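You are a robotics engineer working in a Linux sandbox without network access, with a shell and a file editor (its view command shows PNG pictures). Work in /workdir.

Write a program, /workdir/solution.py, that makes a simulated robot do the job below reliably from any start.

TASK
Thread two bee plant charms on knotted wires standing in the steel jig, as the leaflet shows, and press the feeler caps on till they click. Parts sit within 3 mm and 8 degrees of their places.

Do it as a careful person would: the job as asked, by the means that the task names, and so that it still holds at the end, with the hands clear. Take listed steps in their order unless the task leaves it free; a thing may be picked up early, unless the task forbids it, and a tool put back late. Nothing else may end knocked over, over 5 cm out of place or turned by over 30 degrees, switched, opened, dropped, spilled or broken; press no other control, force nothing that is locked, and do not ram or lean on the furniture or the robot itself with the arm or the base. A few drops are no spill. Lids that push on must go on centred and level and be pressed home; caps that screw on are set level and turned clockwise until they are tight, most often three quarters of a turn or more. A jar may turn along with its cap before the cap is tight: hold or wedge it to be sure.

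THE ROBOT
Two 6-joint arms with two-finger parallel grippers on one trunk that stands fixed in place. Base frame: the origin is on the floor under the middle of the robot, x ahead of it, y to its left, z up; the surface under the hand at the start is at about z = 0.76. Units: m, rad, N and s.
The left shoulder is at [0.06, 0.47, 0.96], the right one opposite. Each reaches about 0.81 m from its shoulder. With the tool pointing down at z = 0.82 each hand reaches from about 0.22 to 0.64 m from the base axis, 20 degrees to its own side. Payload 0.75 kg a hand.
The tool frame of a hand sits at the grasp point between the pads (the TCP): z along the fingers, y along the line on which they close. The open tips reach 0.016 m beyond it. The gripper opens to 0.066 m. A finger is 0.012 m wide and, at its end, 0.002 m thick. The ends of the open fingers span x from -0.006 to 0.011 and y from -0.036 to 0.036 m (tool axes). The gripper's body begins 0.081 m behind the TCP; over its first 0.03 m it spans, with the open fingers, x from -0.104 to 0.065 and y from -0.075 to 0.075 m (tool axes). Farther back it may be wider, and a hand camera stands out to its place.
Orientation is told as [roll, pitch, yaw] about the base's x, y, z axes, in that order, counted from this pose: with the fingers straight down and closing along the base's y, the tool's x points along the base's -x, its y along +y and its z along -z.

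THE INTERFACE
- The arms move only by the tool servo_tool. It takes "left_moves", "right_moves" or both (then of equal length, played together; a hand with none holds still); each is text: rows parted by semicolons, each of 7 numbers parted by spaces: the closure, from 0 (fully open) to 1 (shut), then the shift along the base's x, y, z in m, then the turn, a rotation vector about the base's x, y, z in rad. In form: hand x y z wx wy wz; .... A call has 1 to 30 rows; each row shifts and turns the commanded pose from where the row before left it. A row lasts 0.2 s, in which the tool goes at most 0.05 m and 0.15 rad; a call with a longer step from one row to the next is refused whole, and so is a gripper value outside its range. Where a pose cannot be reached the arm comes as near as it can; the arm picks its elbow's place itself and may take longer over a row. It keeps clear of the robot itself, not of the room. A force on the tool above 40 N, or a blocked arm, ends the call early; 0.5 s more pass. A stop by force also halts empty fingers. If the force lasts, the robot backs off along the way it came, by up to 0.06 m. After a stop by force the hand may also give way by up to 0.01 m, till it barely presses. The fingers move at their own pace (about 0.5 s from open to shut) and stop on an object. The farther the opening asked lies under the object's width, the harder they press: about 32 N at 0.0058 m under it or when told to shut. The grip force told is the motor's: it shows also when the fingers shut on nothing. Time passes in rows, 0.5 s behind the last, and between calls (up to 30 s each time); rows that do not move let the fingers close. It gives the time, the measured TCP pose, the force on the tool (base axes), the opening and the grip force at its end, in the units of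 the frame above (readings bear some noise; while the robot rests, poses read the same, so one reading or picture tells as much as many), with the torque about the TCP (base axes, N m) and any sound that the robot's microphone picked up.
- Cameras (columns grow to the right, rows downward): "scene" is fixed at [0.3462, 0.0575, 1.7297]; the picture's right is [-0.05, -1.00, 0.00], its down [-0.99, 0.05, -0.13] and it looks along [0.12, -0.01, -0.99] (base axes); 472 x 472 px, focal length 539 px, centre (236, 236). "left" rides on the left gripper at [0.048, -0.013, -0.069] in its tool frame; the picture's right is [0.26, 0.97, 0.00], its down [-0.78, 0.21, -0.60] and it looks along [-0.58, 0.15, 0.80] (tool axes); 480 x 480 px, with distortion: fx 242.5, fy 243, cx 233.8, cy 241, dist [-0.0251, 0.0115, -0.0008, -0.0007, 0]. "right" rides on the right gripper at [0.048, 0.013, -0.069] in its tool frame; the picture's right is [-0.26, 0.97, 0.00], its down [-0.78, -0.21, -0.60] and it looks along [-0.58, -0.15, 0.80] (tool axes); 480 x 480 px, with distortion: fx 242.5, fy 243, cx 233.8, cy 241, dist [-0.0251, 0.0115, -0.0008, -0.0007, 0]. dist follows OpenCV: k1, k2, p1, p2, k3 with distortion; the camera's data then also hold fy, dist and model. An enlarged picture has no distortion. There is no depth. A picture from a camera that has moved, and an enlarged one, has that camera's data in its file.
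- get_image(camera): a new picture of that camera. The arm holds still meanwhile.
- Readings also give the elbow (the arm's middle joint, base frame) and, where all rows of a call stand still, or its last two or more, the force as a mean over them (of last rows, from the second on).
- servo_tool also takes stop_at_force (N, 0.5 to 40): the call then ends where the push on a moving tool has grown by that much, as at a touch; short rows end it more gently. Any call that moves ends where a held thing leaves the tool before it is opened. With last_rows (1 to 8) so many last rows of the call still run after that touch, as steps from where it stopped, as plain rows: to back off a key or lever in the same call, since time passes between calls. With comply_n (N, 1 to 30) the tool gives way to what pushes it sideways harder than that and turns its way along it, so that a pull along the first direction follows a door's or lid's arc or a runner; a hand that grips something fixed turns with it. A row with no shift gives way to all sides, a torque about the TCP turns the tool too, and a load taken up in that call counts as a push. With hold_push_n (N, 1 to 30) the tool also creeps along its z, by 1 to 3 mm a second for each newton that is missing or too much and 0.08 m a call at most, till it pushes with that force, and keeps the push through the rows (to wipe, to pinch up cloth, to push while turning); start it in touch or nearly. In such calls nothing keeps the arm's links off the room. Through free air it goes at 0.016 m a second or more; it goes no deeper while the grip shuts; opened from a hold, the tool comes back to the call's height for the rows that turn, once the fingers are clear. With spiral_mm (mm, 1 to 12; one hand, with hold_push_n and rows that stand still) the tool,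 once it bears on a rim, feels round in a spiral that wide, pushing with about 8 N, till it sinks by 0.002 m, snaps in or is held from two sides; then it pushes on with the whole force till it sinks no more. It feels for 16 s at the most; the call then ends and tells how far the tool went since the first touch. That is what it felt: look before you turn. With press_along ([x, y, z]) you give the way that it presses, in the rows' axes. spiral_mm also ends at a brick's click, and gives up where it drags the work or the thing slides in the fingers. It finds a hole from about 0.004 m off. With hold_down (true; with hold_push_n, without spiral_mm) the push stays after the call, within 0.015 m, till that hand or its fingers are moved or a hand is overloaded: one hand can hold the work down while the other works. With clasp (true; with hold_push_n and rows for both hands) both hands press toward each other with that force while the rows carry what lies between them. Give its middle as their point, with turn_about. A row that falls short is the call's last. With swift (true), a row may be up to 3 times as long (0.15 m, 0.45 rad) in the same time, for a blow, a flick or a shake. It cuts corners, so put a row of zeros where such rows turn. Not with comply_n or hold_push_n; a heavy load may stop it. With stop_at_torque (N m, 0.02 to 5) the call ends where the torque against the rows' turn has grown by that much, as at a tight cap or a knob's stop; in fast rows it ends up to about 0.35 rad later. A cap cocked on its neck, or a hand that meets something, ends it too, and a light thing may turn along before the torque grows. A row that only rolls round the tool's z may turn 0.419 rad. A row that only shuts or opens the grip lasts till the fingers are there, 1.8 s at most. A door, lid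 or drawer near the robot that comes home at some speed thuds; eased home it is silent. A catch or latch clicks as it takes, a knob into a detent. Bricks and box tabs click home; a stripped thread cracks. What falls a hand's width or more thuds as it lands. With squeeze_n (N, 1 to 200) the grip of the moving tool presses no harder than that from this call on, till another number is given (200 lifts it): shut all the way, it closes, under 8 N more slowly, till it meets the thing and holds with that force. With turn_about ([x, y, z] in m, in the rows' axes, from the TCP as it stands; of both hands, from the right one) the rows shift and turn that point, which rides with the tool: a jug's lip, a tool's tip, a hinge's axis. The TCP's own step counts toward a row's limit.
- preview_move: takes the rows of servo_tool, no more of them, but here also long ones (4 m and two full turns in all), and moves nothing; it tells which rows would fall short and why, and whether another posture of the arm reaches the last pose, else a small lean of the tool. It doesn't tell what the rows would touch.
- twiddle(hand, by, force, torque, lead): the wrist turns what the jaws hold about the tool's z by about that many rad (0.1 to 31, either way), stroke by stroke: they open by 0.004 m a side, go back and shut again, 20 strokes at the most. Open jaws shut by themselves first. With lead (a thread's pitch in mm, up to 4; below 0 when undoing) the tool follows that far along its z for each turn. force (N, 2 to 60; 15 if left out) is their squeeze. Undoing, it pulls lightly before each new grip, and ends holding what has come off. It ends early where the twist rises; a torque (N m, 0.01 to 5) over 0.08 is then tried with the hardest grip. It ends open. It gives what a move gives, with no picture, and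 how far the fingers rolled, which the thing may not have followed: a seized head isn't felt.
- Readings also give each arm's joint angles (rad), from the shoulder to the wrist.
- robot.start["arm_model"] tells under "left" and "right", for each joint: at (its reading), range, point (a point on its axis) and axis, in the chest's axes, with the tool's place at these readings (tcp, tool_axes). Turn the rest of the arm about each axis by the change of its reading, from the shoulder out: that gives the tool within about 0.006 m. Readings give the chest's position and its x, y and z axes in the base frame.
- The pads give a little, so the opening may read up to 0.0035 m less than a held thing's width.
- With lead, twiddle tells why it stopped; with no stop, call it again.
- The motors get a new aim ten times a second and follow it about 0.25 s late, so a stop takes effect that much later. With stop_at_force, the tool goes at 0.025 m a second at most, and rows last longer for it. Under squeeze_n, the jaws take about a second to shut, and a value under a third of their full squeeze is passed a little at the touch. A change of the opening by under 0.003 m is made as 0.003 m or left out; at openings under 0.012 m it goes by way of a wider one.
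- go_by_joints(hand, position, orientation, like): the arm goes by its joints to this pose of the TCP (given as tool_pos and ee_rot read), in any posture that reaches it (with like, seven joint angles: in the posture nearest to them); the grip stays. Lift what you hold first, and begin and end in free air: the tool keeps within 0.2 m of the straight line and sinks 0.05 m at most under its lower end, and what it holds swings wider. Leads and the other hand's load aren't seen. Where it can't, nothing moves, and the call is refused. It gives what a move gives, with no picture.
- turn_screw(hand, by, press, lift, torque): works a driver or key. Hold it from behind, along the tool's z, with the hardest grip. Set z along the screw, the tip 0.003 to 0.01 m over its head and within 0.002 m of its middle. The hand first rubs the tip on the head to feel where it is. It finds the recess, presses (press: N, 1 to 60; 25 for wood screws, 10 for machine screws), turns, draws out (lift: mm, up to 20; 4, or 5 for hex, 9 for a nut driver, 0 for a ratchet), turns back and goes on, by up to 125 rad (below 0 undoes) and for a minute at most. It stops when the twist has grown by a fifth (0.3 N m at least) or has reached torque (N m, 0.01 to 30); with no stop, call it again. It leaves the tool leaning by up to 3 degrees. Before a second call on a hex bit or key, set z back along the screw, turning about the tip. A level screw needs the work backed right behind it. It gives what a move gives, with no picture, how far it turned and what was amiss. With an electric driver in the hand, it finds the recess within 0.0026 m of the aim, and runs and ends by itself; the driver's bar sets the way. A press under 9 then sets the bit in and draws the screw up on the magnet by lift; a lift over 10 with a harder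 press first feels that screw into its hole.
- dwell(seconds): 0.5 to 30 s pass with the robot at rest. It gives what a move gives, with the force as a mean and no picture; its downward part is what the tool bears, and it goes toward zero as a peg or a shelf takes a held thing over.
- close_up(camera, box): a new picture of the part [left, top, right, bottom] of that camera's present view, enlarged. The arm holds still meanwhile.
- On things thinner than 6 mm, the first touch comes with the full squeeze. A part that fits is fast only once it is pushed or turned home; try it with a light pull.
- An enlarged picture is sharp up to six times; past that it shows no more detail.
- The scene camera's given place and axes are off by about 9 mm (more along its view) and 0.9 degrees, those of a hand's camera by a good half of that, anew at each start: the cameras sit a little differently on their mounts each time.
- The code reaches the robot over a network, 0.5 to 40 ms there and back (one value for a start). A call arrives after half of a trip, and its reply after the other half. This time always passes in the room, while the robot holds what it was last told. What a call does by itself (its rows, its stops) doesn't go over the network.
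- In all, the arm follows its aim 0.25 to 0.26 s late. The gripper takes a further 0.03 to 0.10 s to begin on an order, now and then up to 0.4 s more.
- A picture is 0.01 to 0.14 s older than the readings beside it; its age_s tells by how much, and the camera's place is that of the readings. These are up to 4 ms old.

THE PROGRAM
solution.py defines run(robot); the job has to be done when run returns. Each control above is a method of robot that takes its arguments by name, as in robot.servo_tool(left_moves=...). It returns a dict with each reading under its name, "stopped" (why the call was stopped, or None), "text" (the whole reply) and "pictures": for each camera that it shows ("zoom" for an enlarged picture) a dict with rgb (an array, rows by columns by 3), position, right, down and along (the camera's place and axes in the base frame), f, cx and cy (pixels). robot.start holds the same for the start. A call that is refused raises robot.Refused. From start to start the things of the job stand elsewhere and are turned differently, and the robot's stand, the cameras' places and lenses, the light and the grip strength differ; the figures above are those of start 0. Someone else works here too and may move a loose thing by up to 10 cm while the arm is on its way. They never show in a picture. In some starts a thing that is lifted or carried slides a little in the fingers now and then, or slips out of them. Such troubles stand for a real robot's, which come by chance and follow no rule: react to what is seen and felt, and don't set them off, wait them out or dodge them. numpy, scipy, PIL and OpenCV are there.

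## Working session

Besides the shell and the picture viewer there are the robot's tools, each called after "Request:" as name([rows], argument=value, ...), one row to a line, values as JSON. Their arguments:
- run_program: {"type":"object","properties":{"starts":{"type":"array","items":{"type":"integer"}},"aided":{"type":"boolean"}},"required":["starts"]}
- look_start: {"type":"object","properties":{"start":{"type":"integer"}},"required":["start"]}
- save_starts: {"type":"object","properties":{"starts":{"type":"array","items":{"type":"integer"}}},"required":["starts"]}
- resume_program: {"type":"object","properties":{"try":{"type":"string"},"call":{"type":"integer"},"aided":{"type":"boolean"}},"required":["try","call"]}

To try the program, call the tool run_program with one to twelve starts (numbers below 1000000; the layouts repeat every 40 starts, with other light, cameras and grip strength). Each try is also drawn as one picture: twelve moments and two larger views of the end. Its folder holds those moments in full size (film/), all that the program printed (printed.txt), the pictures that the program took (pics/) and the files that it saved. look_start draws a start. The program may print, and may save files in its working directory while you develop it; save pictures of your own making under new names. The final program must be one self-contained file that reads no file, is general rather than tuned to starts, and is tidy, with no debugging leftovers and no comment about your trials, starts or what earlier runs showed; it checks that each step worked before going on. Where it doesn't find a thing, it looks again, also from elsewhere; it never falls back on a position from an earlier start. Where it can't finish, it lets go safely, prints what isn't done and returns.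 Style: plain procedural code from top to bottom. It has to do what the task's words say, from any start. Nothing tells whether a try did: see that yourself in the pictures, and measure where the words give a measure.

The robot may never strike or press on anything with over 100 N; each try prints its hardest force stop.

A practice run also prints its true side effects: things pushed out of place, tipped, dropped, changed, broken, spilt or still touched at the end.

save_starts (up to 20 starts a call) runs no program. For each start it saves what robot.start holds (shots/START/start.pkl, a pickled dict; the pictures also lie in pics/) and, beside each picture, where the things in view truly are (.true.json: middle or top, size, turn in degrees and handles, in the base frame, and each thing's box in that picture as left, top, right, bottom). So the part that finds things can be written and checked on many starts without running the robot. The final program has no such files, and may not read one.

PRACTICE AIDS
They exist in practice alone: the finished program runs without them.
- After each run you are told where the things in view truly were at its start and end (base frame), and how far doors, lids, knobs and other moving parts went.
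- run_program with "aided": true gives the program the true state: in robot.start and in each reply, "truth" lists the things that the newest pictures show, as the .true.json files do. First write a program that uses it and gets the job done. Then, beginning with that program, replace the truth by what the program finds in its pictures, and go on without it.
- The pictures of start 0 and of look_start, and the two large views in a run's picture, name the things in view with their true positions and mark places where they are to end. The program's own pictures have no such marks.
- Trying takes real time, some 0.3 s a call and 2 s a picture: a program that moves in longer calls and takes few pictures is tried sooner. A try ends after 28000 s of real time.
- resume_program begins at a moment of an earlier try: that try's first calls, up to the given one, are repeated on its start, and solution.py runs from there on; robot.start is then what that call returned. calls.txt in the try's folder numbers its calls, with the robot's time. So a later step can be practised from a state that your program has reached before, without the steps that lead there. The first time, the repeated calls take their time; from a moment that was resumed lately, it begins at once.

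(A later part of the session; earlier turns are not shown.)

```bash
cd /workdir; cat src/55_thread.py src/60_run.py src/dev_hooks.py src/dev_run.py
```

```text
# ---------------------------------------------------------------- threading and pressing

def mouth_of(kind):
    """The point of a part that goes first: the wire's lower end, or the mouth of a bead's hole."""
    return (-WIRE if kind == "wire" else PROFILES[kind][0][0]) * UP


def entrance(hole):
    """Where the next part goes in: the top of the wire, or else the hole of the jig."""
    return stack(hole)[0]["pose"][:3, 3] if stack(hole) else carry(STATE["jig"], [0, HOLES[hole], JIG_TOP])


def over(thing, hole, turn, height):
    """The tool pose that holds a part upright with its mouth at a height over the entrance."""
    pose = frame(seat(thing["kind"], hole, turn)[:3, :3], entrance(hole) + height * UP - mouth_of(thing["kind"]))
    return pose @ inverse(thing["grip"])


def watch(hand, thing, hole, turn):
    """Brings the free hand's camera to where it sees the entrance from across the holding hand's line of sight."""
    def dislike(sides):
        level = unit(sides[:, :2])
        wires_in_line = np.exp(-(level @ STATE["jig"][:2, 0] / 0.3) ** 2)
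        return 3 * (level @ own) ** 2 + 2 * sides[:, 2] ** 2 + (1 if into_jig else 8) * wires_in_line

    at, lowest = entrance(hole), SEATS[thing["kind"]] + DROPS[thing["kind"]] + mouth_of(thing["kind"])[2] - entrance(hole)[2]
    postures = [joints_for(hand, over(thing, hole, turn, height)) for height in np.linspace(lowest, 20, 4)[:3]]
    ARM[hand]["sweep"] = [joints for joints in postures if not np.isnan(joints[0])]
    own, into_jig = unit((camera_pose(hand)[:3, 3] - at)[:2]), thing["kind"] == "wire"
    marks = at + np.outer([1, 4, 10, 20, 30, 45] if into_jig else [-12, -6, -3, 0, 3, 10, 17, 22], UP)
    placed = place_camera(OTHER[hand], marks, 50, (120, 330), (10, 55) if into_jig else (-10, 50), dislike, [thing])
    ARM[hand]["sweep"] = []
    return placed


def locate_entrance(hole, views, reach):
    """Finds the jig, or the wire at a hole, in views that are taken as exact. False if one of them doesn't show it."""
    views, standing = [dict(view, slack=0.1) for view in views], stack(hole)
    if not standing:
        fit = fit_jig(views, reach)
        if shown_by_all(fit, 20):
            STATE["jig"] = fit["pose"]
        return shown_by_all(fit, 20)
    seen = False
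    if standing[-1]["kind"] in ("wings", "head"):
        fit = refit(standing[-1], views, reach, 0.05)
        if shown_by_all(fit, 12):
            STATE["jig"] = shift((fit["pose"][2, 3] - standing[-1]["pose"][2, 3]) * UP) @ STATE["jig"]
            lean_through(hole, fit["pose"][:3, 3])
            seen, reach = True, 1.2
    fit = fit_wire(standing[0], views, reach)
    if shown_by_all(fit, 8):
        lean_through(hole, fit["pose"][:3, 3])
    return seen or shown_by_all(fit, 8)


def measure(hand, thing, hole, reach):
    """Looks with both hands whether the held part has slid, and where the entrance is. False if that isn't seen."""
    if not ARM[hand]["held"]:
        return False
    kind, span = thing["kind"], watching_span(thing) + 25 * (thing["kind"] == "wire")
    at = (entrance(hole) + middle_of(thing)) / 2 - 6 * UP
    views = [look(hand, at, span, 0.02), aligned(look(OTHER[hand], at, span), hand)]
    kept = refine(kind, thing["pose"], views, (1e-3,) * 3 + (0.02,) * 3, [thing], (0.8, 0.5, 0.35, 0.35))
    fit = refit(thing, views, 2.5, 0.15)
    log("  kept", kept["scores"], round(kept["evidence"]), kept["offsets"][1])  #DEV
    if believed(fit, 20) and fit["evidence"] > 1.15 * kept["evidence"] + 3:
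        log("  SLID")  #DEV
        regard_as(hand, fit["pose"])
    else:
        fit = kept
    if fit["scores"][1] > SURE:
        views[1] = dict(views[1], centre=views[1]["centre"] + fit["offsets"][1] * scale_at(views[1], at))
    return locate_entrance(hole, views, reach) and fit["score"] > 0.5


def enter(hand, thing, hole, turn):
    """Brings the held part's mouth down through the entrance, anew each time that it comes to bear on something."""
    mouth = mouth_of(thing["kind"])
    for attempt in range(4):
        if not measure(hand, thing, hole, 6):
            break
        straight(hand, over(thing, hole, turn, 14))
        glide(hand, carry(thing["grip"], mouth), entrance(hole) + 6 * UP, 3, 1.5, -UP)
        if measure(hand, thing, hole, 3):
            aside = spin(2, RNG.uniform(0, 7))[:3, 0] * 0.5 * (attempt > 1)
            glide(hand, carry(thing["grip"], mouth), entrance(hole) + aside - 5 * UP, 2.5, 1.2, -UP)
            seen = measure(hand, thing, hole, 4)
            place = carry(thing["pose"], mouth) - entrance(hole)
            log("  in", seen, place, STATE["reply"][hand + "_force"])  #DEV
            if clicked() or (seen and place[2] < -2.8 and length(place[:2]) < 1.8):
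                return True
        height = (carry(thing["pose"], mouth) - entrance(hole))[2]
        move_off(hand, (18 - height) * UP, max(6 - height, 3))
    return False


def clicked():
    return "snap" in STATE["heard"] or "click" in STATE["heard"]


def press(hand, tip, lowest):
    """Presses a tool point straight down, ever harder, until there is a click or it has come down to a height."""
    arm, start = ARM[hand], carry(tool_pose(hand), tip)
    for _ in range(16):
        place, per_joint = tip_slopes(hand, tip)
        log("   press", place, STATE["reply"][hand + "_force"], STATE["heard"])  #DEV
        if clicked() or place[2] < lowest or STATE["reply"][hand + "_force"][2] > 28:
            break
        back = arm["base"][:3, :3].T @ (start - place) * [0.6, 0.6, 0]
        aim = arm["aim"] + per_joint @ (-2.2 * UP) / STIFFNESS + np.linalg.solve(jacobian(hand, arm["aim"]), np.r_[0, 0, 0, back])
        if not send_aims(hand, np.linspace(arm["aim"], aim, 3)[1:]):
            break
    relax(hand)


def set_home(hand, thing, hole, turn, drop):
    """Takes a held part that is on its wire down to a height over its seat, or presses it on if it is a cap, and lets go."""
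    rest, mouth = seat(thing["kind"], hole, turn), mouth_of(thing["kind"])
    if thing["kind"] != "cap":
        glide(hand, carry(thing["grip"], mouth), carry(rest, mouth) + drop * UP, 5, 1.2)
    elif hole not in STATE["capped"]:
        press(hand, thing["grip"][:3, 3], SEATS["cap"] - 7)
        STATE["capped"] += [hole] * clicked()
    log("  home", show(thing["pose"]), STATE["reply"][hand + "_force"])  #DEV
    let_go(hand, shift((rest[2, 3] - thing["pose"][2, 3]) * UP) @ thing["pose"])


def thread(hand, thing, hole, turn):
    """Threads the held part at a hole, or stands a wire in it. False if the part stays in the hand or isn't there afterwards."""
    STATE["heard"] = ""
    log("thread", thing["kind"], hand, hole, round(np.degrees(turn)), "tool z", over(thing, hole, turn, 20)[:3, 2], "x", over(thing, hole, turn, 20)[:3, 0])  #DEV
    if not (park(OTHER[hand]) and travel(hand, joints_for(hand, over(thing, hole, turn, 20))) and ARM[hand]["held"]):
        return False
    if any(watch(hand, thing, hole, turn) and enter(hand, thing, hole, turn) for _ in range(2) if ARM[hand]["held"]):
        set_home(hand, thing, hole, turn, DROPS[thing["kind"]])
    STATE["jig"] = shift(-STATE["jig"][2, 3] * UP) @ STATE["jig"]
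    lean_through(hole, entrance(hole))
    if not ARM[hand]["held"] and seen_in_place(thing, hole):
        return True
    find_jig()
    if ARM[hand]["held"]:
        return False
    placed = seen_in_place(thing, hole)
    if not placed:
        forget(thing)
    return placed


def wrong_turn(thing):
    """How far a threaded part is turned about the wire from the nearest turn that the leaflet shows."""
    period = 2 * np.pi if thing["kind"] == "head" else np.pi
    return 0 if thing["kind"] in ROUND else (yaw_of(inverse(STATE["jig"]) @ thing["pose"]) + period / 2) % period - period / 2


def fault_of(thing, turn, height=2.3):
    """What is wrong with a threaded part, given how many degrees and mm it may be off; None if nothing is."""
    high = thing["pose"][2, 3] - SEATS[thing["kind"]]
    if thing["kind"] == "cap" and thing["hole"] not in STATE["capped"]:
        return "has not clicked"
    if abs(np.degrees(wrong_turn(thing))) > turn:
        return "is turned by %.0f degrees" % np.degrees(wrong_turn(thing))
    return "sits %.1f mm too high" % high if high > height else None


def reseat(thing):
    """Takes hold of a threaded part again, sets it right and looks at it."""
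    picks = {hand: pick_cost(hand, thing, all_but(thing)) for hand in HANDS}
    cost, hand, number = best_pick(picks, dict.fromkeys(HANDS, np.where(GRIPS[thing["kind"]]["free"], 0, np.inf)))
    STATE["heard"] = ""
    log("reseat", thing["kind"], fault_of(thing, 5), cost)  #DEV
    if np.isfinite(cost) and grasp(hand, thing, picks, number):
        views, rolls = [own_view(hand, thing)], np.arange(-3, 4) * 0.2  # a part may roll between the closing fingers
        fits = [refit(thing, views, 1, 0.05, thing["pose"] @ spin(2, roll)) for roll in rolls]
        fit = fits[np.argmax([fit["evidence"] for fit in fits] - 10 * np.abs(rolls))]
        if believed(fit, 20):
            regard_as(hand, fit["pose"])
        log("  regripped", show(thing["pose"]))  #DEV
        turn = yaw_of(inverse(STATE["jig"]) @ thing["pose"]) - wrong_turn(thing)
        straight(hand, nudged(thing["pose"], np.r_[-np.clip(wrong_turn(thing), -0.7, 0.7) * UP, 0, 0, 0]) @ inverse(thing["grip"]), 3)
        set_home(hand, thing, thing["hole"], turn, 0.3)
    STATE["things"] = all_but(thing) + [thing]
    thing["doubt"] = 2
    if not inspect(thing) and thing is stack(thing["hole"])[-1]:
        forget(thing)


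# ---------------------------------------------------------------- the job

NAMES = dict(wire="wire", tail="tail bead", body="body bead", collar="collar bead", wings="pair of wings", head="head bead", cap="feeler cap")
AWKWARD = 3.5  # the cost from which a grip is too narrow or strained to count on


def prepare():
    """Calibrates both arms on the board and finds the parts. False if the board isn't seen well enough."""
    views = calibrate_arms()
    if not views:
        return False
    for side in (1, -1):
        for kind, place in (("wire", [*BLOCKS[0], 133.3]), ("tail", [-50, 105, 20.3]), ("collar", [-50, 155, 19.5])):
            STATE["things"].append(dict(kind=kind, pose=shift(np.multiply(place, [1, side, 1])), doubt=2))
    survey(views, [])
    for kind in missing():
        find_parts(kind)
    return True


def cost_when_due(thing):
    """The cost of taking a loose part at its step, when the wires stand in the jig with the earlier parts on them."""
    earlier = ORDER[:ORDER.index(thing["kind"])]
    stacks = [dict(kind=kind, pose=seat(kind, hole)) for kind in earlier for hole in (0, 1)]
    return least_pick_cost(thing, stacks + [other for other in all_but(thing) if other["kind"] not in earlier])


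def outlook(thing):
    """The least cost of taking a loose part now, when the first wire has gone to the jig, or at its own step."""
    stages = [all_but(thing)]
    for wire in parts("wire") if len(parts("wire")) == 2 else ():
        stages += [[other for other in stages[0] if other is not wire] + [dict(kind="wire", pose=seat("wire", hole))] for hole in (0, 1)]
    return min([cost_when_due(thing)] + [least_pick_cost(thing, others) for others in stages])


def slide_cost(thing, way):
    """The outlook for a part after the board has slid along a way, with a surcharge for what its rim would shove."""
    things = STATE["things"]
    copies = STATE["things"] = [dict(other) for other in things]
    shift_world(shift(-way))
    (copy,) = (copy for copy, other in zip(copies, things) if other is thing)
    cost = min(outlook(copy), 10) - 0.12 * min(rim_gap(copy["kind"], copy["pose"]), 20)
    cost += sum(other["shoved"] * dict(body=0.06, cap=0.08).get(other["kind"], 0.03) for other in copies)
    STATE["things"] = []
    shift_world(shift(way))
    STATE["things"] = things
    return cost


def slide_away(thing):
    """Slides the board if that makes a part on it or beside it much easier to take. True if it has."""
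    if rim_gap(thing["kind"], thing["pose"]) > 35:
        return False
    options = [(slide_cost(thing, way) + 0.3 * block_grip(hand, way)[0], hand, way) for hand, way in slides()]
    cost, hand, way = min(options, key=lambda option: option[0], default=(np.inf, None, None))
    log("slides", thing["kind"], [(round(option[0], 1), option[2][:2].round()) for option in options], round(slide_cost(thing, np.zeros(3)), 1))  #DEV
    return cost < slide_cost(thing, np.zeros(3)) - 1 and slide_board(hand, way)


def fetch_hemmed_in():
    """Moves those loose parts into the open that would be out of reach once both wires stand in the jig."""
    for kind in ("body", "wings", "head", "cap"):
        for attempt in range(6):
            for thing in find_parts(kind):
                if thing.get("judged") is not thing["pose"]:
                    thing.update(judged=thing["pose"], hemmed=cost_when_due(thing) > AWKWARD, stuck=False)
            hemmed = [thing for thing in parts(kind) if thing["hemmed"] and not thing["stuck"]]
            if not hemmed:
                break
            thing = hemmed[0]
            picks = {hand: pick_cost(hand, thing, all_but(thing)) for hand in HANDS}
            cost, hand, number = best_pick(picks, dict.fromkeys(HANDS, 0))
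            log("HEMMED", kind, show(thing["pose"]), cost)  #DEV
            if cost > AWKWARD + attempt and slide_away(thing):
                continue
            later = cost > AWKWARD and outlook(thing) < min(cost - 1, AWKWARD + 2)
            if not later and cost > AWKWARD + 2 + attempt and push_free(thing):
                continue
            if later or not np.isfinite(cost):
                thing["stuck"] = True
            elif take(hand, thing, picks, number):
                study(hand, thing)
                if ARM[hand]["held"] and not lay_down(hand, int(hand == "right")):
                    return False
    for thing in STATE["things"]:
        thing["stuck"] = False
    return True


def hindrance(wire, hole):
    """How hard the parts that are still hemmed in would be to take with this wire standing at this hole."""
    after = all_but(wire) + [dict(kind="wire", pose=seat("wire", hole))]
    return sum(min(least_pick_cost(thing, [other for other in after if other is not thing]), 10)
               for thing in STATE["things"] if thing.get("hemmed"))


def choose_next(kind, plans):
    """Which loose part of a kind goes to which hole next: cost, hand, grip's number, part, hole, and all grips' costs."""
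    options = []
    for thing in parts(kind):
        picks = {hand: pick_cost(hand, thing, all_but(thing)) for hand in HANDS}
        for hole in open_holes(kind):
            if hole not in plans:
                plans[hole] = plan_relays(thing, hole)["from_grip"]
            options.append((*best_pick(picks, plans[hole]), thing, hole, picks))

    def total(option):
        rest = [other[0] for other in options if other[3] is not option[3] and other[4] != option[4]]
        extra = hindrance(option[3], option[4]) if kind == "wire" and rest else 0
        return 1.05 * min(option[0], 40) + min(rest + [20]) + extra

    log("options", [(round(option[0], 1), option[1], option[3]["pose"][:2, 3].round(), option[4]) for option in options])  #DEV
    return min(options, key=total)


def add_part(kind):
    """Gets one more part of a kind to its place. False if it can't."""
    done, plans = len(parts(kind, True)), {}
    for attempt in range(12):
        if not find_parts(kind) or len(parts(kind, True)) > done:
            break
        cost, hand, number, thing, hole, picks = choose_next(kind, plans)
        excess = (picks[hand][0][number] if np.isfinite(cost) else cost) - AWKWARD - attempt
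        if kind != "wire" and ((excess > 0 and slide_away(thing)) or (excess > 2 and push_free(thing))):
            continue
        if not np.isfinite(cost):
            thing["doubt"] = 2
        elif take(hand, thing, picks, number):
            for _ in range(6 if kind == "wire" else 2):
                if not ARM[hand]["held"] or not study(hand, thing):
                    continue
                (cost,), (turn,) = thread_cost(hand, thing, hole, present_grip(thing), 1.5)
                log("direct", cost)  #DEV
                if cost > 4 + attempt + 9 * (kind == "wire") or thread(hand, thing, hole, turn):
                    break
            if ARM[hand]["held"] and (kind == "wire" or not lay_down(hand, hole)):
                break
        if len(parts(kind, True)) > done:
            break
    return len(parts(kind, True)) > done


def set_right(kind, turn):
    """Corrects the threaded parts of a kind that sit too high or are turned by over some degrees. True if any had to be touched."""
    touched = False
    for _ in range(3):
        for thing in parts(kind, True):
            if fault_of(thing, turn):
                reseat(thing)
                touched = True
    return touched


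def assemble():
    """The leaflet's steps in their order, each for both charms. Ends early at a step that can't be done."""
    for kind in ORDER:
        for _ in range(4):
            if len(parts(kind, True)) < 2:
                log("=====", kind, len(parts(kind, True)), round(time.process_time()))  #DEV
                if (kind == "wire" and not fetch_hemmed_in()) or not add_part(kind):
                    return
                set_right(kind, 5)
        if len(parts(kind, True)) < 2:
            return
    for _ in range(3):
        touched = False
        for kind in ("cap", "wings", "head"):
            for thing in parts(kind, True):
                thing["doubt"] = 1
                inspect(thing)
            touched |= set_right(kind, 6.5)
        if not touched:
            break


def stand_back():
    """Sets down what a hand still holds and takes both hands clear."""
    for hand in HANDS:
        if ARM[hand]["held"]:
            lay_down(hand, 0)
    for hand in HANDS * 2:
        park(hand)


def report():
    faults = ["%d of 2 are in place: %s" % (len(parts(kind, True)), NAMES[kind]) for kind in ORDER if len(parts(kind, True)) < 2]
    faults += ["a %s %s" % (NAMES[thing["kind"]], fault_of(thing, 8, 3)) for thing in stack(0) + stack(1) if fault_of(thing, 8, 3)]
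    print("Not done: " + "; ".join(faults) if faults else "Both charms are threaded and their caps have clicked on.")


def run(robot):
    wake(robot)
    try:
        if prepare():
            assemble()
        else:
            print("The board was not seen well enough to start.")
    except robot.Refused as refusal:
        print("The robot refused a call:", refusal)
    stand_back()
    report()
import pickle, time
np.set_printoptions(precision=2, suppress=True, linewidth=200, legacy="1.25")
TRACE, VIEWS, LOGF, CAP = [], [], [], 4000
def log(*a):
    LOGF.append("%6.1f v%d " % (STATE["reply"]["clock"] if "reply" in STATE else 0, len(VIEWS)) + " ".join(str(x) for x in a))
    open("log.txt", "w").write("\n".join(LOGF) + "\n")
def keep(view, **more):
    v = dict(view, slopes=None, rgb=cv2.imencode(".png", np.uint8(view["rgb"]))[1], clock=STATE["reply"]["clock"], **more)
    v["cal"] = {h: {k: ARM[h][k] for k in ("base", "offsets", "mount")} for h in HANDS}
    view["n"] = v["n"] = len(VIEWS)
    VIEWS.append(v)
def dump(**more):
    pickle.dump(dict(views=VIEWS, trace=TRACE, arm=ARM, state={k: v for k, v in STATE.items() if k not in ("robot", "reply")}, **more), open("dump.pkl", "wb"))

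def note(hand, reply):
    import re
    if reply["clock"] > CAP: raise RuntimeError("sim clock cap")
    if reply["stopped"]: log("STOPPED", hand, reply["stopped"])
    new = set(reply) - STATE.setdefault("keys", set(reply)); STATE["keys"] |= new
    if new: log("KEYS", {k: reply[k] for k in new})
    m = re.findall(r"[^.\n]*(?:click|thud|sound|hear|short)[^.\n]*", reply["text"])
    if m: log("TEXT", m)
def show(pose):
    return "%s yaw %.1f tilt %.1f" % (pose[:3, 3], np.degrees(np.arctan2(pose[1, 0], pose[0, 0])), np.degrees(np.arccos(np.clip(pose[2, 2], -1, 1))))
def mark(views, kind, fit):
    for v, o in zip(views, fit["offsets"]):
        if "n" in v: VIEWS[v["n"]].setdefault("marks", []).append((kind, fit["pose"], o + (v["centre"] - VIEWS[v["n"]]["centre"]) / scale_at(v, fit["pose"][:3, 3]), fit["score"]))
def realign(view, pose):
    VIEWS[view["n"]]["pose"] = pose
def keep_map(grid, votes):
    STATE["maps"] = STATE.get("maps", 0) + 1
    cv2.imwrite("map%d.png" % STATE["maps"], np.uint8(np.clip(votes[..., [2, 0, 1]] * 300, 0, 255)))
main = run
def run(robot):
    try:
        main(robot)
        for hole in (0, 1):
            for t in stack(hole): log("END", t["kind"], show(t["pose"]))
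        log("cpu", time.process_time())
    except Exception:
        import traceback; log(traceback.format_exc()); raise
    finally:
        for t in STATE["things"]: t.pop("views", None)
        dump()
```

```bash
cd /workdir; cat src/35_survey.py; sed -n 1,263p src/30_fit.py
```

```text
# ---------------------------------------------------------------- finding and inspecting parts

TABLE = np.array([[-160.0, -380.0], [195.0, 380.0]])  # the part of the table that is searched
SURVEY_POSES = ((-130, 90, 250, -10, 0, 0), (-110, 220, 200, -60, -10, -30), (10, 90, 230, -35, 35, -130), (20, 120, 230, -50, 35, 130))


def parts(kind, threaded=False):
    return [thing for thing in STATE["things"] if thing["kind"] == kind and ("hole" in thing) == threaded]


def missing():
    return [kind for kind in ORDER if len(parts(kind)) + len(parts(kind, True)) < 2]


def stack(hole):
    """The wire at a hole of the jig and the parts on it, from the bottom up."""
    return [thing for kind in ORDER for thing in parts(kind, True) if thing["hole"] == hole]


def open_holes(kind):
    return [hole for hole in (0, 1) if len(stack(hole)) == ORDER.index(kind)]


def seat(kind, hole, turn=0.0):
    return STATE["jig"] @ shift([0, HOLES[hole], SEATS[kind]]) @ spin(2, turn)


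def lean_through(hole, point):
    """Leans the wire at a hole, with the parts on it, so that it runs through a world point."""
    foot = carry(seat("wire", hole), (12 - WIRE) * UP)
    axis = nudged(shift(foot), np.r_[np.cross(UP, unit(point - foot)), 0, 0, 0])
    for thing in stack(hole):
        thing["pose"] = axis @ shift((SEATS[thing["kind"]] - foot[2]) * UP) @ spin(2, yaw_of(thing["pose"]))


def middle_of(thing):
    return carry(thing["pose"], dict(wire=np.mean(KNOT), wings=3, cap=5, jig=JIG_TOP).get(thing["kind"], 0) * UP)


def span_of(thing):
    return dict(wire=75, wings=72, cap=40, jig=130).get(thing["kind"], 34) + 2 * thing["doubt"]


def nearer_hand(place):
    return "left" if carry(inverse(ARM["left"]["base"]), place)[1] > 0 else "right"


def free_hand(place):
    """The hand that is to look at a place; the other one goes out of its way."""
    hand = nearer_hand(place)
    hand = OTHER[hand] if ARM[hand]["held"] else hand
    park(OTHER[hand])
    return hand


def look_from_elsewhere(hand, thing, eyes, elevations, facing, span):
    """One more close picture of a thing, from another side than some earlier eyes; none if there is no such place."""
    at = middle_of(thing)
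    covered = unit(np.reshape(eyes, (-1, 3)) - at)
    marks = at + ring_places(4, 4) + np.outer([0, 3, -3, 3, -3, 3, -3], UP)
    placed = place_camera(hand, marks, span_of(thing) * 0.6, (110, 110 + max(span, 110)), elevations,
                          lambda sides: 4 * np.exp(5 * (np.abs(sides @ covered.T) - 1)).sum(1) - sides @ facing, [thing])
    return [look(hand, at, span)] if placed else []


def eyes_of(views):
    return [view["pose"][:3, 3] for view in views]


def tidy_pose(kind, pose):
    """Of the poses that look the same, the one with the part's y level and its z up, or else toward the nearer shoulder."""
    inward = unit(shoulder_of(nearer_hand(pose[:3, 3])) - pose[:3, 3]) * [1, 1, 0]
    if kind in ("body", "collar") and pose[:3, 2] @ (UP + 0.5 * inward) < 0:
        pose = pose @ spin(0, np.pi)
    return pose @ spin(2, np.arctan2(pose[2, 1], pose[2, 0])) if kind in ROUND and abs(pose[2, 2]) < 0.9 else pose


def inspect(thing, kinds=()):
    """Finds the kind and the exact pose of a thing that is within its doubt of where it is thought to be."""
    hand, views = free_hand(thing["pose"][:3, 3]), []
    upright = "hole" in thing or thing["kind"] == "wire"
    elevations, front = ((5, 50), np.array([-1.0, 0, 0])) if upright else ((20, 75), np.zeros(3))
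    for _ in range(2):
        for _ in range(2):
            views += look_from_elsewhere(hand, thing, eyes_of(views), elevations, front, span_of(thing))
        if len(views) < 2:
            return False
        reach = (thing["doubt"] + 2, thing["doubt"] + 2, 3 if upright else 5)
        if thing["kind"] == "wire":
            fit = dict(fit_wire(thing, views[-2:], 6), kind="wire")
        else:
            fit = best_fit(dict(identify(kind, thing["pose"][:3, 3], views[-2:], reach, [thing], upright), kind=kind)
                           for kind in kinds or [thing["kind"]])
        mark(views[-2:], fit["kind"], fit); log("inspect", fit["kind"], show(fit["pose"]), round(fit["score"], 2), fit["scores"], round(fit["evidence"]), fit["pieces"].round())  #DEV
        seen = believed(fit, 35 if upright else 45 if fit["kind"] in ("tail", "collar") else 60)
        if (seen and fit["scores"].min() > 0.5) or (fit["evidence"] < 20 and not upright):
            break
        if not upright:
            thing["pose"] = fit["pose"]
    if not seen:
        return False
    thing.update(kind=fit["kind"], pose=fit["pose"], doubt=0)
    views = views[-2:]
    for extra in range(4 if thing["kind"] == "head" else 0):
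        if fit["pieces"][-2:].sum() > 35:
            break
        facing = -2 * thing["pose"][:3, 0] * (extra % 2 == 0)
        views += look_from_elsewhere(hand, thing, eyes_of(views), (15, 75), facing, span_of(thing))
        fit = identify("head", thing["pose"][:3, 3], views, (2, 2, 2), [thing], upright)
        mark(views, "head", fit); log("  eyes", show(fit["pose"]), round(fit["score"], 2), fit["pieces"].round())  #DEV
        thing["pose"] = fit["pose"]
    thing["pose"] = tidy_pose(thing["kind"], thing["pose"])
    return True


def find_jig():
    """Looks where the jig has got to, and how the wires lean in it."""
    jig, views = dict(kind="jig", pose=STATE["jig"], doubt=10), []
    for wire in parts("wire", True):
        wire["doubt"] = 12
    hand = free_hand(jig["pose"][:3, 3])
    for reach in (8, 20, 45):
        while len(views) < 2 and (more := look_from_elsewhere(hand, jig, eyes_of(views), (35, 75), -UP, 150 + reach)):
            views += more
        fit = fit_jig(views, reach) if views else None
        if fit and shown_by_all(fit, 60) and believed(fit, 100):
            STATE["jig"] = shift(-fit["pose"][2, 3] * UP) @ fit["pose"]
            break
        views = views[1:]
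    for wire in parts("wire", True):
        lean_through(wire["hole"], seat("wire", wire["hole"])[:3, 3])
        wire["doubt"] = 3
    for wire in parts("wire", True):
        inspect(wire)
        lean_through(wire["hole"], wire["pose"][:3, 3])


def seen_in_place(thing, hole):
    """Looks whether a part sits at its place at a hole of the jig. It counts as being there until it is forgotten."""
    thing.update(pose=seat(thing["kind"], hole), hole=hole, doubt=3)
    STATE["things"] = all_but(thing) + [thing]
    if not inspect(thing) or thing["pose"][2, 3] < SEATS[thing["kind"]] - 2.5:
        return False
    if thing["kind"] == "wire":
        lean_through(hole, thing["pose"][:3, 3])
    return True


def odd_pixels(view):
    """How far each pixel differs in brightness and warmth from the bare surface around it, and which surface it shows."""
    eye, size = view["pose"][:3, 3], len(view["rgb"])
    ways = rays(view, np.stack(np.meshgrid(*[np.arange(0.5, size, 2)] * 2), -1))
    solids = screens(view) + [planes_of([*peg, 0] + turned([(0, 5.5), (17, 5.5), (22, 1.5)], 6)) for peg in PEGS]
    tones = np.log(cv2.GaussianBlur(view["rgb"], (0, 0), 0.5) + 10) @ np.float32([[0.33, 0.5], [0.33, 0.5], [0.33, -1]])
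    odd, surfaces = np.zeros_like(tones), np.zeros((size, size))
    for number, height in enumerate((0, MAT_TOP, JIG_TOP), 1):
        points = eye + ways * (height - eye[2]) / np.minimum(ways[..., 2:], -0.05)
        bare = [np.abs(carry(inverse(STATE["table"]), points)[..., :2] - TABLE.mean(0)) < np.ptp(TABLE, axis=0) / 2, np.abs(points[..., :2]) < MAT,
                np.abs(carry(inverse(STATE["jig"]), points)[..., :2]) < JIG - 2][number - 1].all(-1)
        if bare.any():
            shaded = gaps(points[bare], np.zeros(1), bench()[number:]) < 5
            bare[bare] = ~shaded & ~hidden(eye, points[bare] + 0.2 * UP, solids).any(1)
        bare = cv2.erode(cv2.resize(np.float32(bare), (size, size), interpolation=cv2.INTER_NEAREST), np.ones((3, 3)))
        weight = bare
        for blur, slack in ((30, 0.3), (16, 0.15), (9, 0.1)):
            usual = cv2.GaussianBlur(tones * weight[..., None], (0, 0), blur) / (cv2.GaussianBlur(weight, (0, 0), blur)[..., None] + 1e-9)
            weight = bare / (1 + (length(tones - usual) / slack) ** 2) ** 2
        odd, surfaces = odd + (tones - usual) * bare[..., None], np.where(bare, number, surfaces)
    return odd, surfaces


def survey_map(views):
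    """A grid of places just over the bench, and at each how much the views show there: anything, warm colour, black."""
    grid = np.stack(np.meshgrid(*[np.arange(low, high, 2.0) for low, high in TABLE.T], [6.0], indexing="ij"), -1)[:, :, 0]
    grid = carry(STATE["table"], grid)
    on_jig = (np.abs(carry(inverse(STATE["jig"]), grid)[..., :2]) < JIG).all(-1)
    grid[..., 2] += np.where(on_jig, JIG_TOP, (np.abs(grid[..., :2]) < BOARD).all(-1) * MAT_TOP)
    votes = np.zeros((*on_jig.shape, 4))
    for view in views:
        odd, surfaces = odd_pixels(view)
        unlike_shade = np.where(surfaces == 2, odd.max(-1), length(odd))
        signs = np.dstack([np.clip(unlike_shade / 0.15 - 1, 0, 1), odd[..., 1] > 0.6, (odd[..., 0] < -0.7) & (odd[..., 1] < 0.6), surfaces > 0])
        pixels, depth = project(view, grid), carry(inverse(view["pose"]), grid)[..., 2]
        weight = in_picture(view, pixels) * (depth > 50) * np.minimum(250 / length(grid - view["pose"][:3, 3]), 1) ** 2
        for high in (False, True):
            shown = cv2.GaussianBlur(np.float32(signs * ((surfaces == 3) == high)[..., None]), (0, 0), 1.2)
            votes += sample(shown, pixels) * (weight * (on_jig == high))[..., None]
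    votes = cv2.GaussianBlur(votes, (0, 0), 1.5)
    return grid, votes[..., :3] / (votes[..., 3:] + 0.03 * len(views))


def survey_views():
    """Whole pictures of the bench from both hands, each time from somewhat different places."""
    views = []
    for hand in HANDS:
        park(OTHER[hand])
        shape_fingers(hand, 66)
        for row in SURVEY_POSES:
            if travel(hand, posture(hand, *RNG.normal(row, [12, 12, 5, 8, 3, 8]))):
                views.append(look(hand))
    return views


def survey(views, tried):
    """Looks closely at the likeliest places in some whole pictures until no part is missing, but at none for a third time."""
    grid, votes = survey_map(views)
    strength = votes.sum(-1) * np.where((grid[..., 0] < 135) & (np.abs(grid[..., 1]) < 290), 1, 0.3)
    peaks = np.argwhere((strength == cv2.dilate(strength, np.ones((9, 9)))) & (strength > 0.22))
    keep_map(grid, votes)  #DEV
    for row, column in sorted(peaks, key=lambda peak: -strength[tuple(peak)])[:22]:
        place, (_, warm, black) = grid[row, column], votes[row, column]
        if not missing() or any(length(load_balls(thing["kind"], thing["pose"])[:, :3] - place).min() < 9 for thing in STATE["things"]):
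            continue
        if sum(length(place - earlier) < 6 for earlier in tried) > 1:
            continue
        tried.append(place)
        log("candidate", place, votes[row, column])  #DEV
        groups = [("body", "cap", "collar", "tail")] if warm > 0.15 else [("head", "tail"), ("wings",)][::1 if black > 0.25 else -1]
        for kinds in groups:
            kinds = [kind for kind in kinds if kind in missing() or kind in ("body", "cap", "head")]
            thing = dict(kind=(kinds or ["wings"])[-1], pose=shift(place), doubt=6)
            for _ in range(3 if "wings" in kinds else 0):
                weight = (length(grid - thing["pose"][:3, 3]) < 28) * np.clip(votes[..., 0] - 0.1 - votes[..., 1], 1e-6, 0.3)
                thing.update(pose=shift(np.tensordot(weight, grid) / weight.sum()), doubt=16)
            if set(kinds) & set(missing()) and inspect(thing, kinds):
                STATE["things"] = [other for other in STATE["things"] if length(other["pose"][:3, 3] - thing["pose"][:3, 3]) > 5] + [thing]
                break


def find_parts(kind):
    """Makes sure that the loose parts of a kind are known exactly, and searches the bench for any that are gone."""
    tried = []
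    for attempt in range(4):
        for thing in parts(kind):
            if (thing["doubt"] or len(parts(kind)) + len(parts(kind, True)) > 2) and not inspect(thing):
                forget(thing)
        for hole in open_holes(kind) if attempt == 2 else ():
            if kind in missing() and not seen_in_place(thing := dict(kind=kind), hole):
                forget(thing)
        if kind not in missing():
            break
        survey(follow_board(survey_views()), tried)
    return parts(kind)


# ---------------------------------------------------------------- fitting shapes to pictures

CHANCE, SURE = 0.3, 0.55  # the edge scores that clutter reaches, and from which a fit is believed


def scale_at(view, point):
    """Pixels to the millimetre."""
    return view["f"] / max(carry(inverse(view["pose"]), point)[2], 10)


def tone_slopes(rgb, blur):
    """Slopes of brightness and warmth along the rows, then down the columns."""
    logs = np.log(cv2.GaussianBlur(rgb, (0, 0), blur) + 10)
    tones = logs @ np.float32([[0.33, 0.5], [0.33, 0.5], [0.33, -1]])
    return np.dstack([cv2.Sobel(tones, -1, 1, 0, scale=0.125), cv2.Sobel(tones, -1, 0, 1, scale=0.125)])


def edge_strength(slopes, normals, contrast):
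    """How strong an edge with these outward normals and this contrast is."""
    across = slopes[..., :2] * normals[..., :1] + slopes[..., 2:] * normals[..., 1:]
    along = slopes[..., 2:] * normals[..., :1] - slopes[..., :2] * normals[..., 1:]
    signed = -(across * contrast).sum(-1) - 1.2 * np.abs((along * contrast).sum(-1))
    return np.maximum(np.where(np.any(contrast, -1), signed, 0.7 * (length(across) - 1.2 * length(along))), 0)


def near_screens(view, kind, pose, without, reach):
    """Those screens of a view that come near a part."""
    balls = load_balls(kind, pose)
    solids = screens(view, without)
    grown = [planes - [0, 0, 0, reach + balls[:, 3].max()] for planes in solids]
    return [planes for planes, near in zip(solids, hidden(view["pose"][:3, 3], balls[:, :3], grown).any(0)) if near]


def outline(view, shape, pose, solids, spacing):
    """The visible outline: world points, pixels, outward normals in the picture, and the piece of each."""
    rows, seen_from = [], inverse(view["pose"]) @ pose
    for number, (points, _, _) in enumerate(shape["pieces"]):
        local = carry(seen_from, points)
        flat = local[:, :2] * (max(seen_from[2, 3], 10) / np.maximum(local[:, 2:], 10))
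        loop = cv2.convexHull(np.float32(flat), returnPoints=False)[:, 0]
        ahead = np.r_[loop[1:], loop[0]]
        sides = flat[ahead] - flat[loop]
        lengths = np.hypot(*sides.T) + 1e-9
        run = np.cumsum(lengths)
        at = np.arange(spacing / 2, run[-1], spacing)
        side = np.searchsorted(run, at)
        share = ((run[side] - at) / lengths[side])[:, None]
        rows.append(np.hstack([points[loop[side]] * share + points[ahead[side]] * (1 - share),
                               sides[side, ::-1] * [1, -1] / lengths[side, None], np.full((len(at), 1), number)]))
    rows = np.vstack(rows)
    points = carry(pose, rows[:, :3])
    pixels = project(view, points)
    solids = solids + [moved_planes(pose, planes) for planes in shape["solids"]]
    shown = in_picture(view, pixels) & ~hidden(view["pose"][:3, 3], points, solids).any(1)
    return points[shown], pixels[shown], rows[shown, 3:5], rows[shown, 5].astype(int)


def edge_maps(view, at, half, contrasts, slack):
    """Edge scores around a point at 3 px/mm, for each contrast and 16 directions, spread by slack mm."""
    step, size = scale_at(view, at) / 3, int(6 * half)
    corner = project(view, at) - step * size / 2
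    grid = corner + step * np.stack(np.meshgrid(np.arange(size), np.arange(size)), -1)
    slopes = tone_slopes(sample(cv2.GaussianBlur(view["rgb"], (0, 0), 0.4 * step), grid), 0.5)
    maps = []
    for contrast in contrasts:
        for angle in np.arange(16) * np.pi / 8:
            strength = edge_strength(slopes, np.float32([np.cos(angle), np.sin(angle)]), np.float32(contrast))
            score = strength / (strength + 0.04)
            for _ in range(int(3 * slack)):
                score = np.maximum(score, cv2.dilate(score, np.ones((3, 3))) * (1 - 0.12 / slack))
            maps.append(score - cv2.blur(score, (31, 31)) * 0.5 - CHANCE / 2)
    return np.array(maps), corner, step


def search(kind, guesses, views, reach, without, rounds):
    """The best poses of a part near some guesses at one place, and the best guess of each tilt. Shifts go up to reach."""
    shape, at = SHAPES[kind], guesses[0][:3, 3]
    contrasts = sorted({contrast for _, contrast, _ in shape["pieces"]})
    layers = np.array([16 * contrasts.index(contrast) for _, contrast, _ in shape["pieces"]])
    weights = np.array([weight for _, _, weight in shape["pieces"]], np.float32)
    shifts = np.stack(np.meshgrid(*[np.linspace(-far, far, 2 * int(far / 0.7) + 1) for far in reach]), -1).reshape(-1, 3)
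    half = max(length(points).max() for points, _, _ in shape["pieces"]) + 1.5 * length(reach) + 6
    tables = []
    for view in views:
        maps, corner, step = edge_maps(view, at, half, contrasts, 1.2)
        moves = np.round((project(view, at + shifts) - project(view, at)) / step / 2) @ [2, 2 * maps.shape[2]]
        moves, which = np.unique(moves.astype(int), return_inverse=True)
        tables.append((view, near_screens(view, kind, guesses[0], without, 20), maps, corner, step, moves, which))

    def tried(pose):
        pose, total = frame(pose[:3, :3], at), -0.3 * length(shifts / (np.array(reach) + 0.1)) ** 2
        for view, solids, maps, corner, step, moves, which in tables:
            _, pixels, normals, pieces = outline(view, shape, pose, solids, 1.0)
            layer = layers[pieces] + np.round(np.arctan2(normals[:, 1], normals[:, 0]) * 8 / np.pi).astype(int) % 16
            places = np.round((pixels - corner) / step).astype(int) @ [1, maps.shape[2]] + layer * maps[0].size
            total = total + (weights[pieces] @ maps.take(places[:, None] + moves, mode="clip"))[which]
        return total.max(), shift(shifts[total.argmax()]) @ pose

    found = sorted((tried(guess) for guess in guesses), key=lambda trial: -trial[0])
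    by_tilt = {round(pose[2, 2], 1): pose for _, pose in found[::-1]}
    for count, spread in rounds:
        found = sorted(found, key=lambda trial: -trial[0])[:count]
        for number in range(len(found)):
            for _ in range(12 if spread else 0):
                trial = tried(nudged(found[number][1], np.r_[RNG.normal(0, spread, 3), 0, 0, 0]))
                found[number] = max(found[number], trial, key=lambda trial: trial[0])
    return [pose for _, pose in found] + list(by_tilt.values())


def refine(kind, pose, views, spread=(0.15, 0.15, 0.15, 3, 3, 3), without=(), reaches=(1.2, 1.2, 0.8, 0.8, 0.5, 0.35, 0.35)):
    """Draws a part's outline onto the nearest edges. Each view may be off by its slack.

    Returns the pose, the mean edge score in all and in each view, how much outline each view shows, the
    evidence over chance in all and for each piece, and the views' offsets.
    """
    shape, start, offsets = SHAPES[kind], pose, np.zeros((len(views), 2))
    contrasts, weights = (np.array([piece[column] for piece in shape["pieces"]]) for column in (1, 2))
    solids = [near_screens(view, kind, pose, without, 3) for view in views]
    prior = np.r_[spread, np.repeat([view["slack"] for view in views], 2)] ** -2.0
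    for reach in reaches:
        rows, gaps_seen, trust, scores, counts, owners = [], [], [], [], [], []
        for number, view in enumerate(views):
            points, pixels, normals, pieces = outline(view, shape, pose, solids[number], 0.4)
            if len(points) == 0:
                continue
            scale, places = scale_at(view, pose[:3, 3]), np.linspace(-reach, reach, 25)
            line = pixels[:, None] + scale * (offsets[number] + places[:, None] * normals[:, None])
            strength = edge_strength(sample(view["slopes"], line), normals[:, None], contrasts[pieces, None])
            gap, best = peak(np.sqrt(strength) * np.exp(-0.7 * (places / reach) ** 2), places)
            slopes = pixel_slopes(view, points, normals) / scale
            rows.append(np.hstack([np.cross(points - pose[:3, 3], slopes), slopes, np.kron(np.eye(len(views))[number], normals)]))
            gaps_seen.append(gap)
            trust.append(weights[pieces] * best ** 2 / (best ** 2 + 0.02))
            nearby = strength[:, np.abs(places) <= max(0.15, 1 / scale)].max(1)
            scores.append(nearby / (nearby + 0.012))
            counts.append(weights[pieces] * 0.4)
            owners.append(np.c_[pieces, np.full(len(pieces), number)])
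        if not rows:
            nothing = np.zeros(len(views))
            return dict(pose=start, score=0.0, evidence=0.0, offsets=offsets, shown=nothing, scores=nothing, pieces=0 * weights)
        rows, gap, trust, scores, counts, owners = (np.concatenate(part) for part in (rows, gaps_seen, trust, scores, counts, owners))
        change, so_far = np.zeros(len(prior)), np.r_[twist_between(start, pose), offsets.ravel()]
        for width in (1.0, 0.5, 0.35, 0.35):
            weight = trust / (1 + ((gap - rows @ change) / (width * reach)) ** 2) ** 2 / 0.4 ** 2
            normal = rows.T @ (rows * weight[:, None]) + np.diag(prior)
            change = np.linalg.solve(normal, rows.T @ (weight * gap) - prior * so_far)
        pose, offsets = nudged(pose, change[:6]), offsets + change[6:].reshape(-1, 2)
    shown = np.bincount(owners[:, 1], counts, len(views))
    return dict(pose=pose, score=scores @ counts / counts.sum(), evidence=(scores - CHANCE) @ counts, offsets=offsets,
                shown=shown, scores=np.bincount(owners[:, 1], scores * counts, len(views)) / (shown + 1),
                pieces=np.bincount(owners[:, 0], (scores - CHANCE) * counts, len(weights)))


def believed(fit, evidence=60):
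    return fit["score"] > SURE and fit["evidence"] > evidence


def borne_out(fit, score):
    """Whether each view that should show a fair length of the outline does so."""
    return ((fit["scores"] > score) | (fit["shown"] < 7)).all()


def shown_by_all(fit, shown):
    """Whether every view shows some mm of the outline clearly."""
    return (fit["scores"] > SURE).all() and (fit["shown"] > shown).all()


def best_fit(fits):
    return max(fits, key=lambda fit: fit["evidence"])


def resting_turns(kind):
    """The ways in which a part may stand or lie."""
    tilts, steps = {"wings": ((0, 20, 90, 110, 180, -20, -90, -110), 12), "cap": ((0, 80, 105, 130, -80, -105, -130), 9),
                    "tail": ((0, 60, 100, 180, -60, -100), 6), "head": ((0, 90, 180, -90), 6)}.get(kind, ((0, 90), 8))
    turns = [spin(2, yaw) @ spin(1, np.radians(tilt)) for tilt in tilts
             for yaw in np.arange(steps if tilt % 180 or kind in ("wings", "cap") else 1) * np.pi / steps]
    return [turn @ spin(2, angle) for turn in turns for angle in np.arange(12 if kind == "head" else 1) * np.pi / 6]


def identify(kind, place, views, reach, without, upright):
    """The pose of a part that is near a place, upright or else turned in any way."""
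    def best_of(poses):
        return best_fit(refine(kind, pose, views, without=without) for pose in poses)

    guesses = [shift(place) @ turn for turn in resting_turns(kind) if turn[2, 2] > 0.99 or not upright]
    fit = best_of(search(kind, guesses, views, reach, without, ((4, 0.1),) if upright else ((12, 0.15), (4, 0.07))))
    spins = 24 if kind in ("head", "cap") else 1
    spun = [fit["pose"] @ spin(2, angle) @ spin(0, flip) for angle in np.arange(spins) * np.pi / 12 for flip in (0, np.pi)]
    return best_fit([fit, best_of(search(kind, spun, views, (1.5, 1.5, 1.5), without, ((6, 0.07),)))])


def refit(thing, views, reach, turn, pose=None):
    """The pose of a thing that may have shifted by up to reach, and turned by about turn, from its last or a given pose."""
    kind, pose = thing["kind"], thing["pose"] if pose is None else pose
    if kind == "wire":
        guesses, spread = [shift(place) @ pose for place in ring_places(reach, 1.2)], (turn / 4, turn / 4, 0.001, reach, reach, reach)
    else:
        turns = [nudged(pose, np.r_[way * turn, 0, 0, 0]) for way in np.vstack([np.eye(3), -np.eye(3)]) if turn > 0.12]
        guesses = [pose] + search(kind, [pose] + turns, views, (reach,) * 3, [thing], ((1 + len(turns) // 2, turn / 1.5),))
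        spread = (turn,) * 3 + (reach / 2,) * 3
    fit = best_fit(refine(kind, guess, views, spread, [thing]) for guess in guesses)
    if kind in ROUND:
        fit["pose"] = fit["pose"] @ spin(2, -yaw_of(inverse(pose) @ fit["pose"]))
    mark(views, kind, fit); log("  refit", kind, show(fit["pose"]), twist_between(pose, fit["pose"]) * [57, 57, 57, 1, 1, 1], fit["scores"], round(fit["evidence"]))  #DEV
    return fit


def ring_places(reach, spacing):
    """Level shifts that cover a disc."""
    return np.vstack([np.zeros(3)] + [turned([(0, ring * spacing)], 6 * ring) for ring in range(1, round(reach / spacing) + 1)])


def wire_aside(wire, view, reach):
    """The level direction across a view, and how far along it a standing wire's foot and top show from where they were."""
    pose, places = wire["pose"], np.arange(-reach - 3, reach + 3.1, 0.2)
    across = unit(np.cross(UP, view["pose"][:3, 3] - pose[:3, 3]))
    ends = np.stack(np.meshgrid(np.arange(-2.4, 2.5, 0.4), np.arange(-reach, reach + 0.1, 0.2)), -1).reshape(-1, 2)
    points, _, normals, _ = outline(view, SHAPES["wire"], pose, near_screens(view, "wire", pose, [wire], 3), 0.5)
    if len(points) == 0:
        return across, np.zeros(2)
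    pixels = project(view, points[:, None] + places[:, None] * across)
    strength = edge_strength(sample(view["slopes"], pixels), normals[:, None], np.zeros(2)) * in_picture(view, pixels)
    down = -carry(inverse(pose), points)[:, 2] / (WIRE - 25)
    columns = np.round((ends @ [down, 1 - down] - places[0]) / 0.2).astype(int).clip(0, len(places) - 1)
    total = (strength / (strength + 0.012))[np.arange(len(points)), columns].sum(1) - ((ends / [1.5, reach / 2]) ** 2).sum(1)
    return across, ends[total.argmax()]


def fit_wire(wire, views, reach):
    """The pose of a standing wire whose top may have leant over by up to reach since it was last seen."""
    across, aside = (np.array(column) for column in zip(*[wire_aside(wire, view, reach) for view in views]))
    foot, top = np.linalg.solve(across.T @ across + 0.01 * np.eye(3), across.T @ aside).T
    guess = nudged(wire["pose"], np.r_[np.cross(UP, top - foot) / (WIRE - 25), top])
    fit = best_fit(refine("wire", guess @ shift(rise * UP), views, (0.008, 0.008, 0.001, 1, 1, 0.7), [wire], (0.8, 0.6, 0.4, 0.3))
                   for rise in (0, -1.3, 1.3, -2.6, 2.6, 3.9))
    mark(views, "wire", fit); log("  wire", show(fit["pose"]), fit["scores"], fit["shown"], round(fit["evidence"]))  #DEV
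    return fit


def fit_jig(views, reach):
    """The pose of the jig, which may have slid by up to reach since it was last seen."""
    guesses = [STATE["jig"] @ spin(2, angle) for angle in np.arange(-reach, reach + 0.1, 2) / 100]
    guesses = [STATE["jig"]] + search("jig", guesses, views, (reach, reach, 0), (), ((3, 0),))
    fit = best_fit(refine("jig", guess, views, (1e-4, 1e-4, 0.03, 2, 2, 0.3)) for guess in guesses)
    mark(views, "jig", fit); log("  jig", show(fit["pose"]), fit["scores"], round(fit["evidence"]))  #DEV
    return fit


def aligned(view, holder):
    """The view with its camera moved so that the other hand's fingers show where that hand's joints put them."""
    SHAPES["fingers"] = fingers_shape(ARM[holder]["opening"])
    pads, bare = tool_pose(holder) @ shift(PAD), dict(view, slack=0.01, arms={view["camera"]: view["arms"][view["camera"]]})
    guesses = [pads] + search("fingers", [pads], [bare], (3.5, 3.5, 3.5), (), ())
    fit = best_fit(refine("fingers", guess, [bare], (1e-3,) * 3 + (1.5,) * 3) for guess in guesses)
    moved = fit["pose"][:3, 3] - pads[:3, 3]
    sight = unit(pads[:3, 3] - view["pose"][:3, 3])
    moved -= sight * (moved @ sight)
    log("  aligned", moved, round(fit["score"], 2), round(fit["evidence"]))  #DEV
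    if fit["evidence"] < 8:
        return dict(view, slack=1.2)
    realign(view, shift(-moved) @ view["pose"])  #DEV
    return dict(view, pose=shift(-moved) @ view["pose"], slack=0.25 if fit["score"] > 0.5 else 0.8)
```

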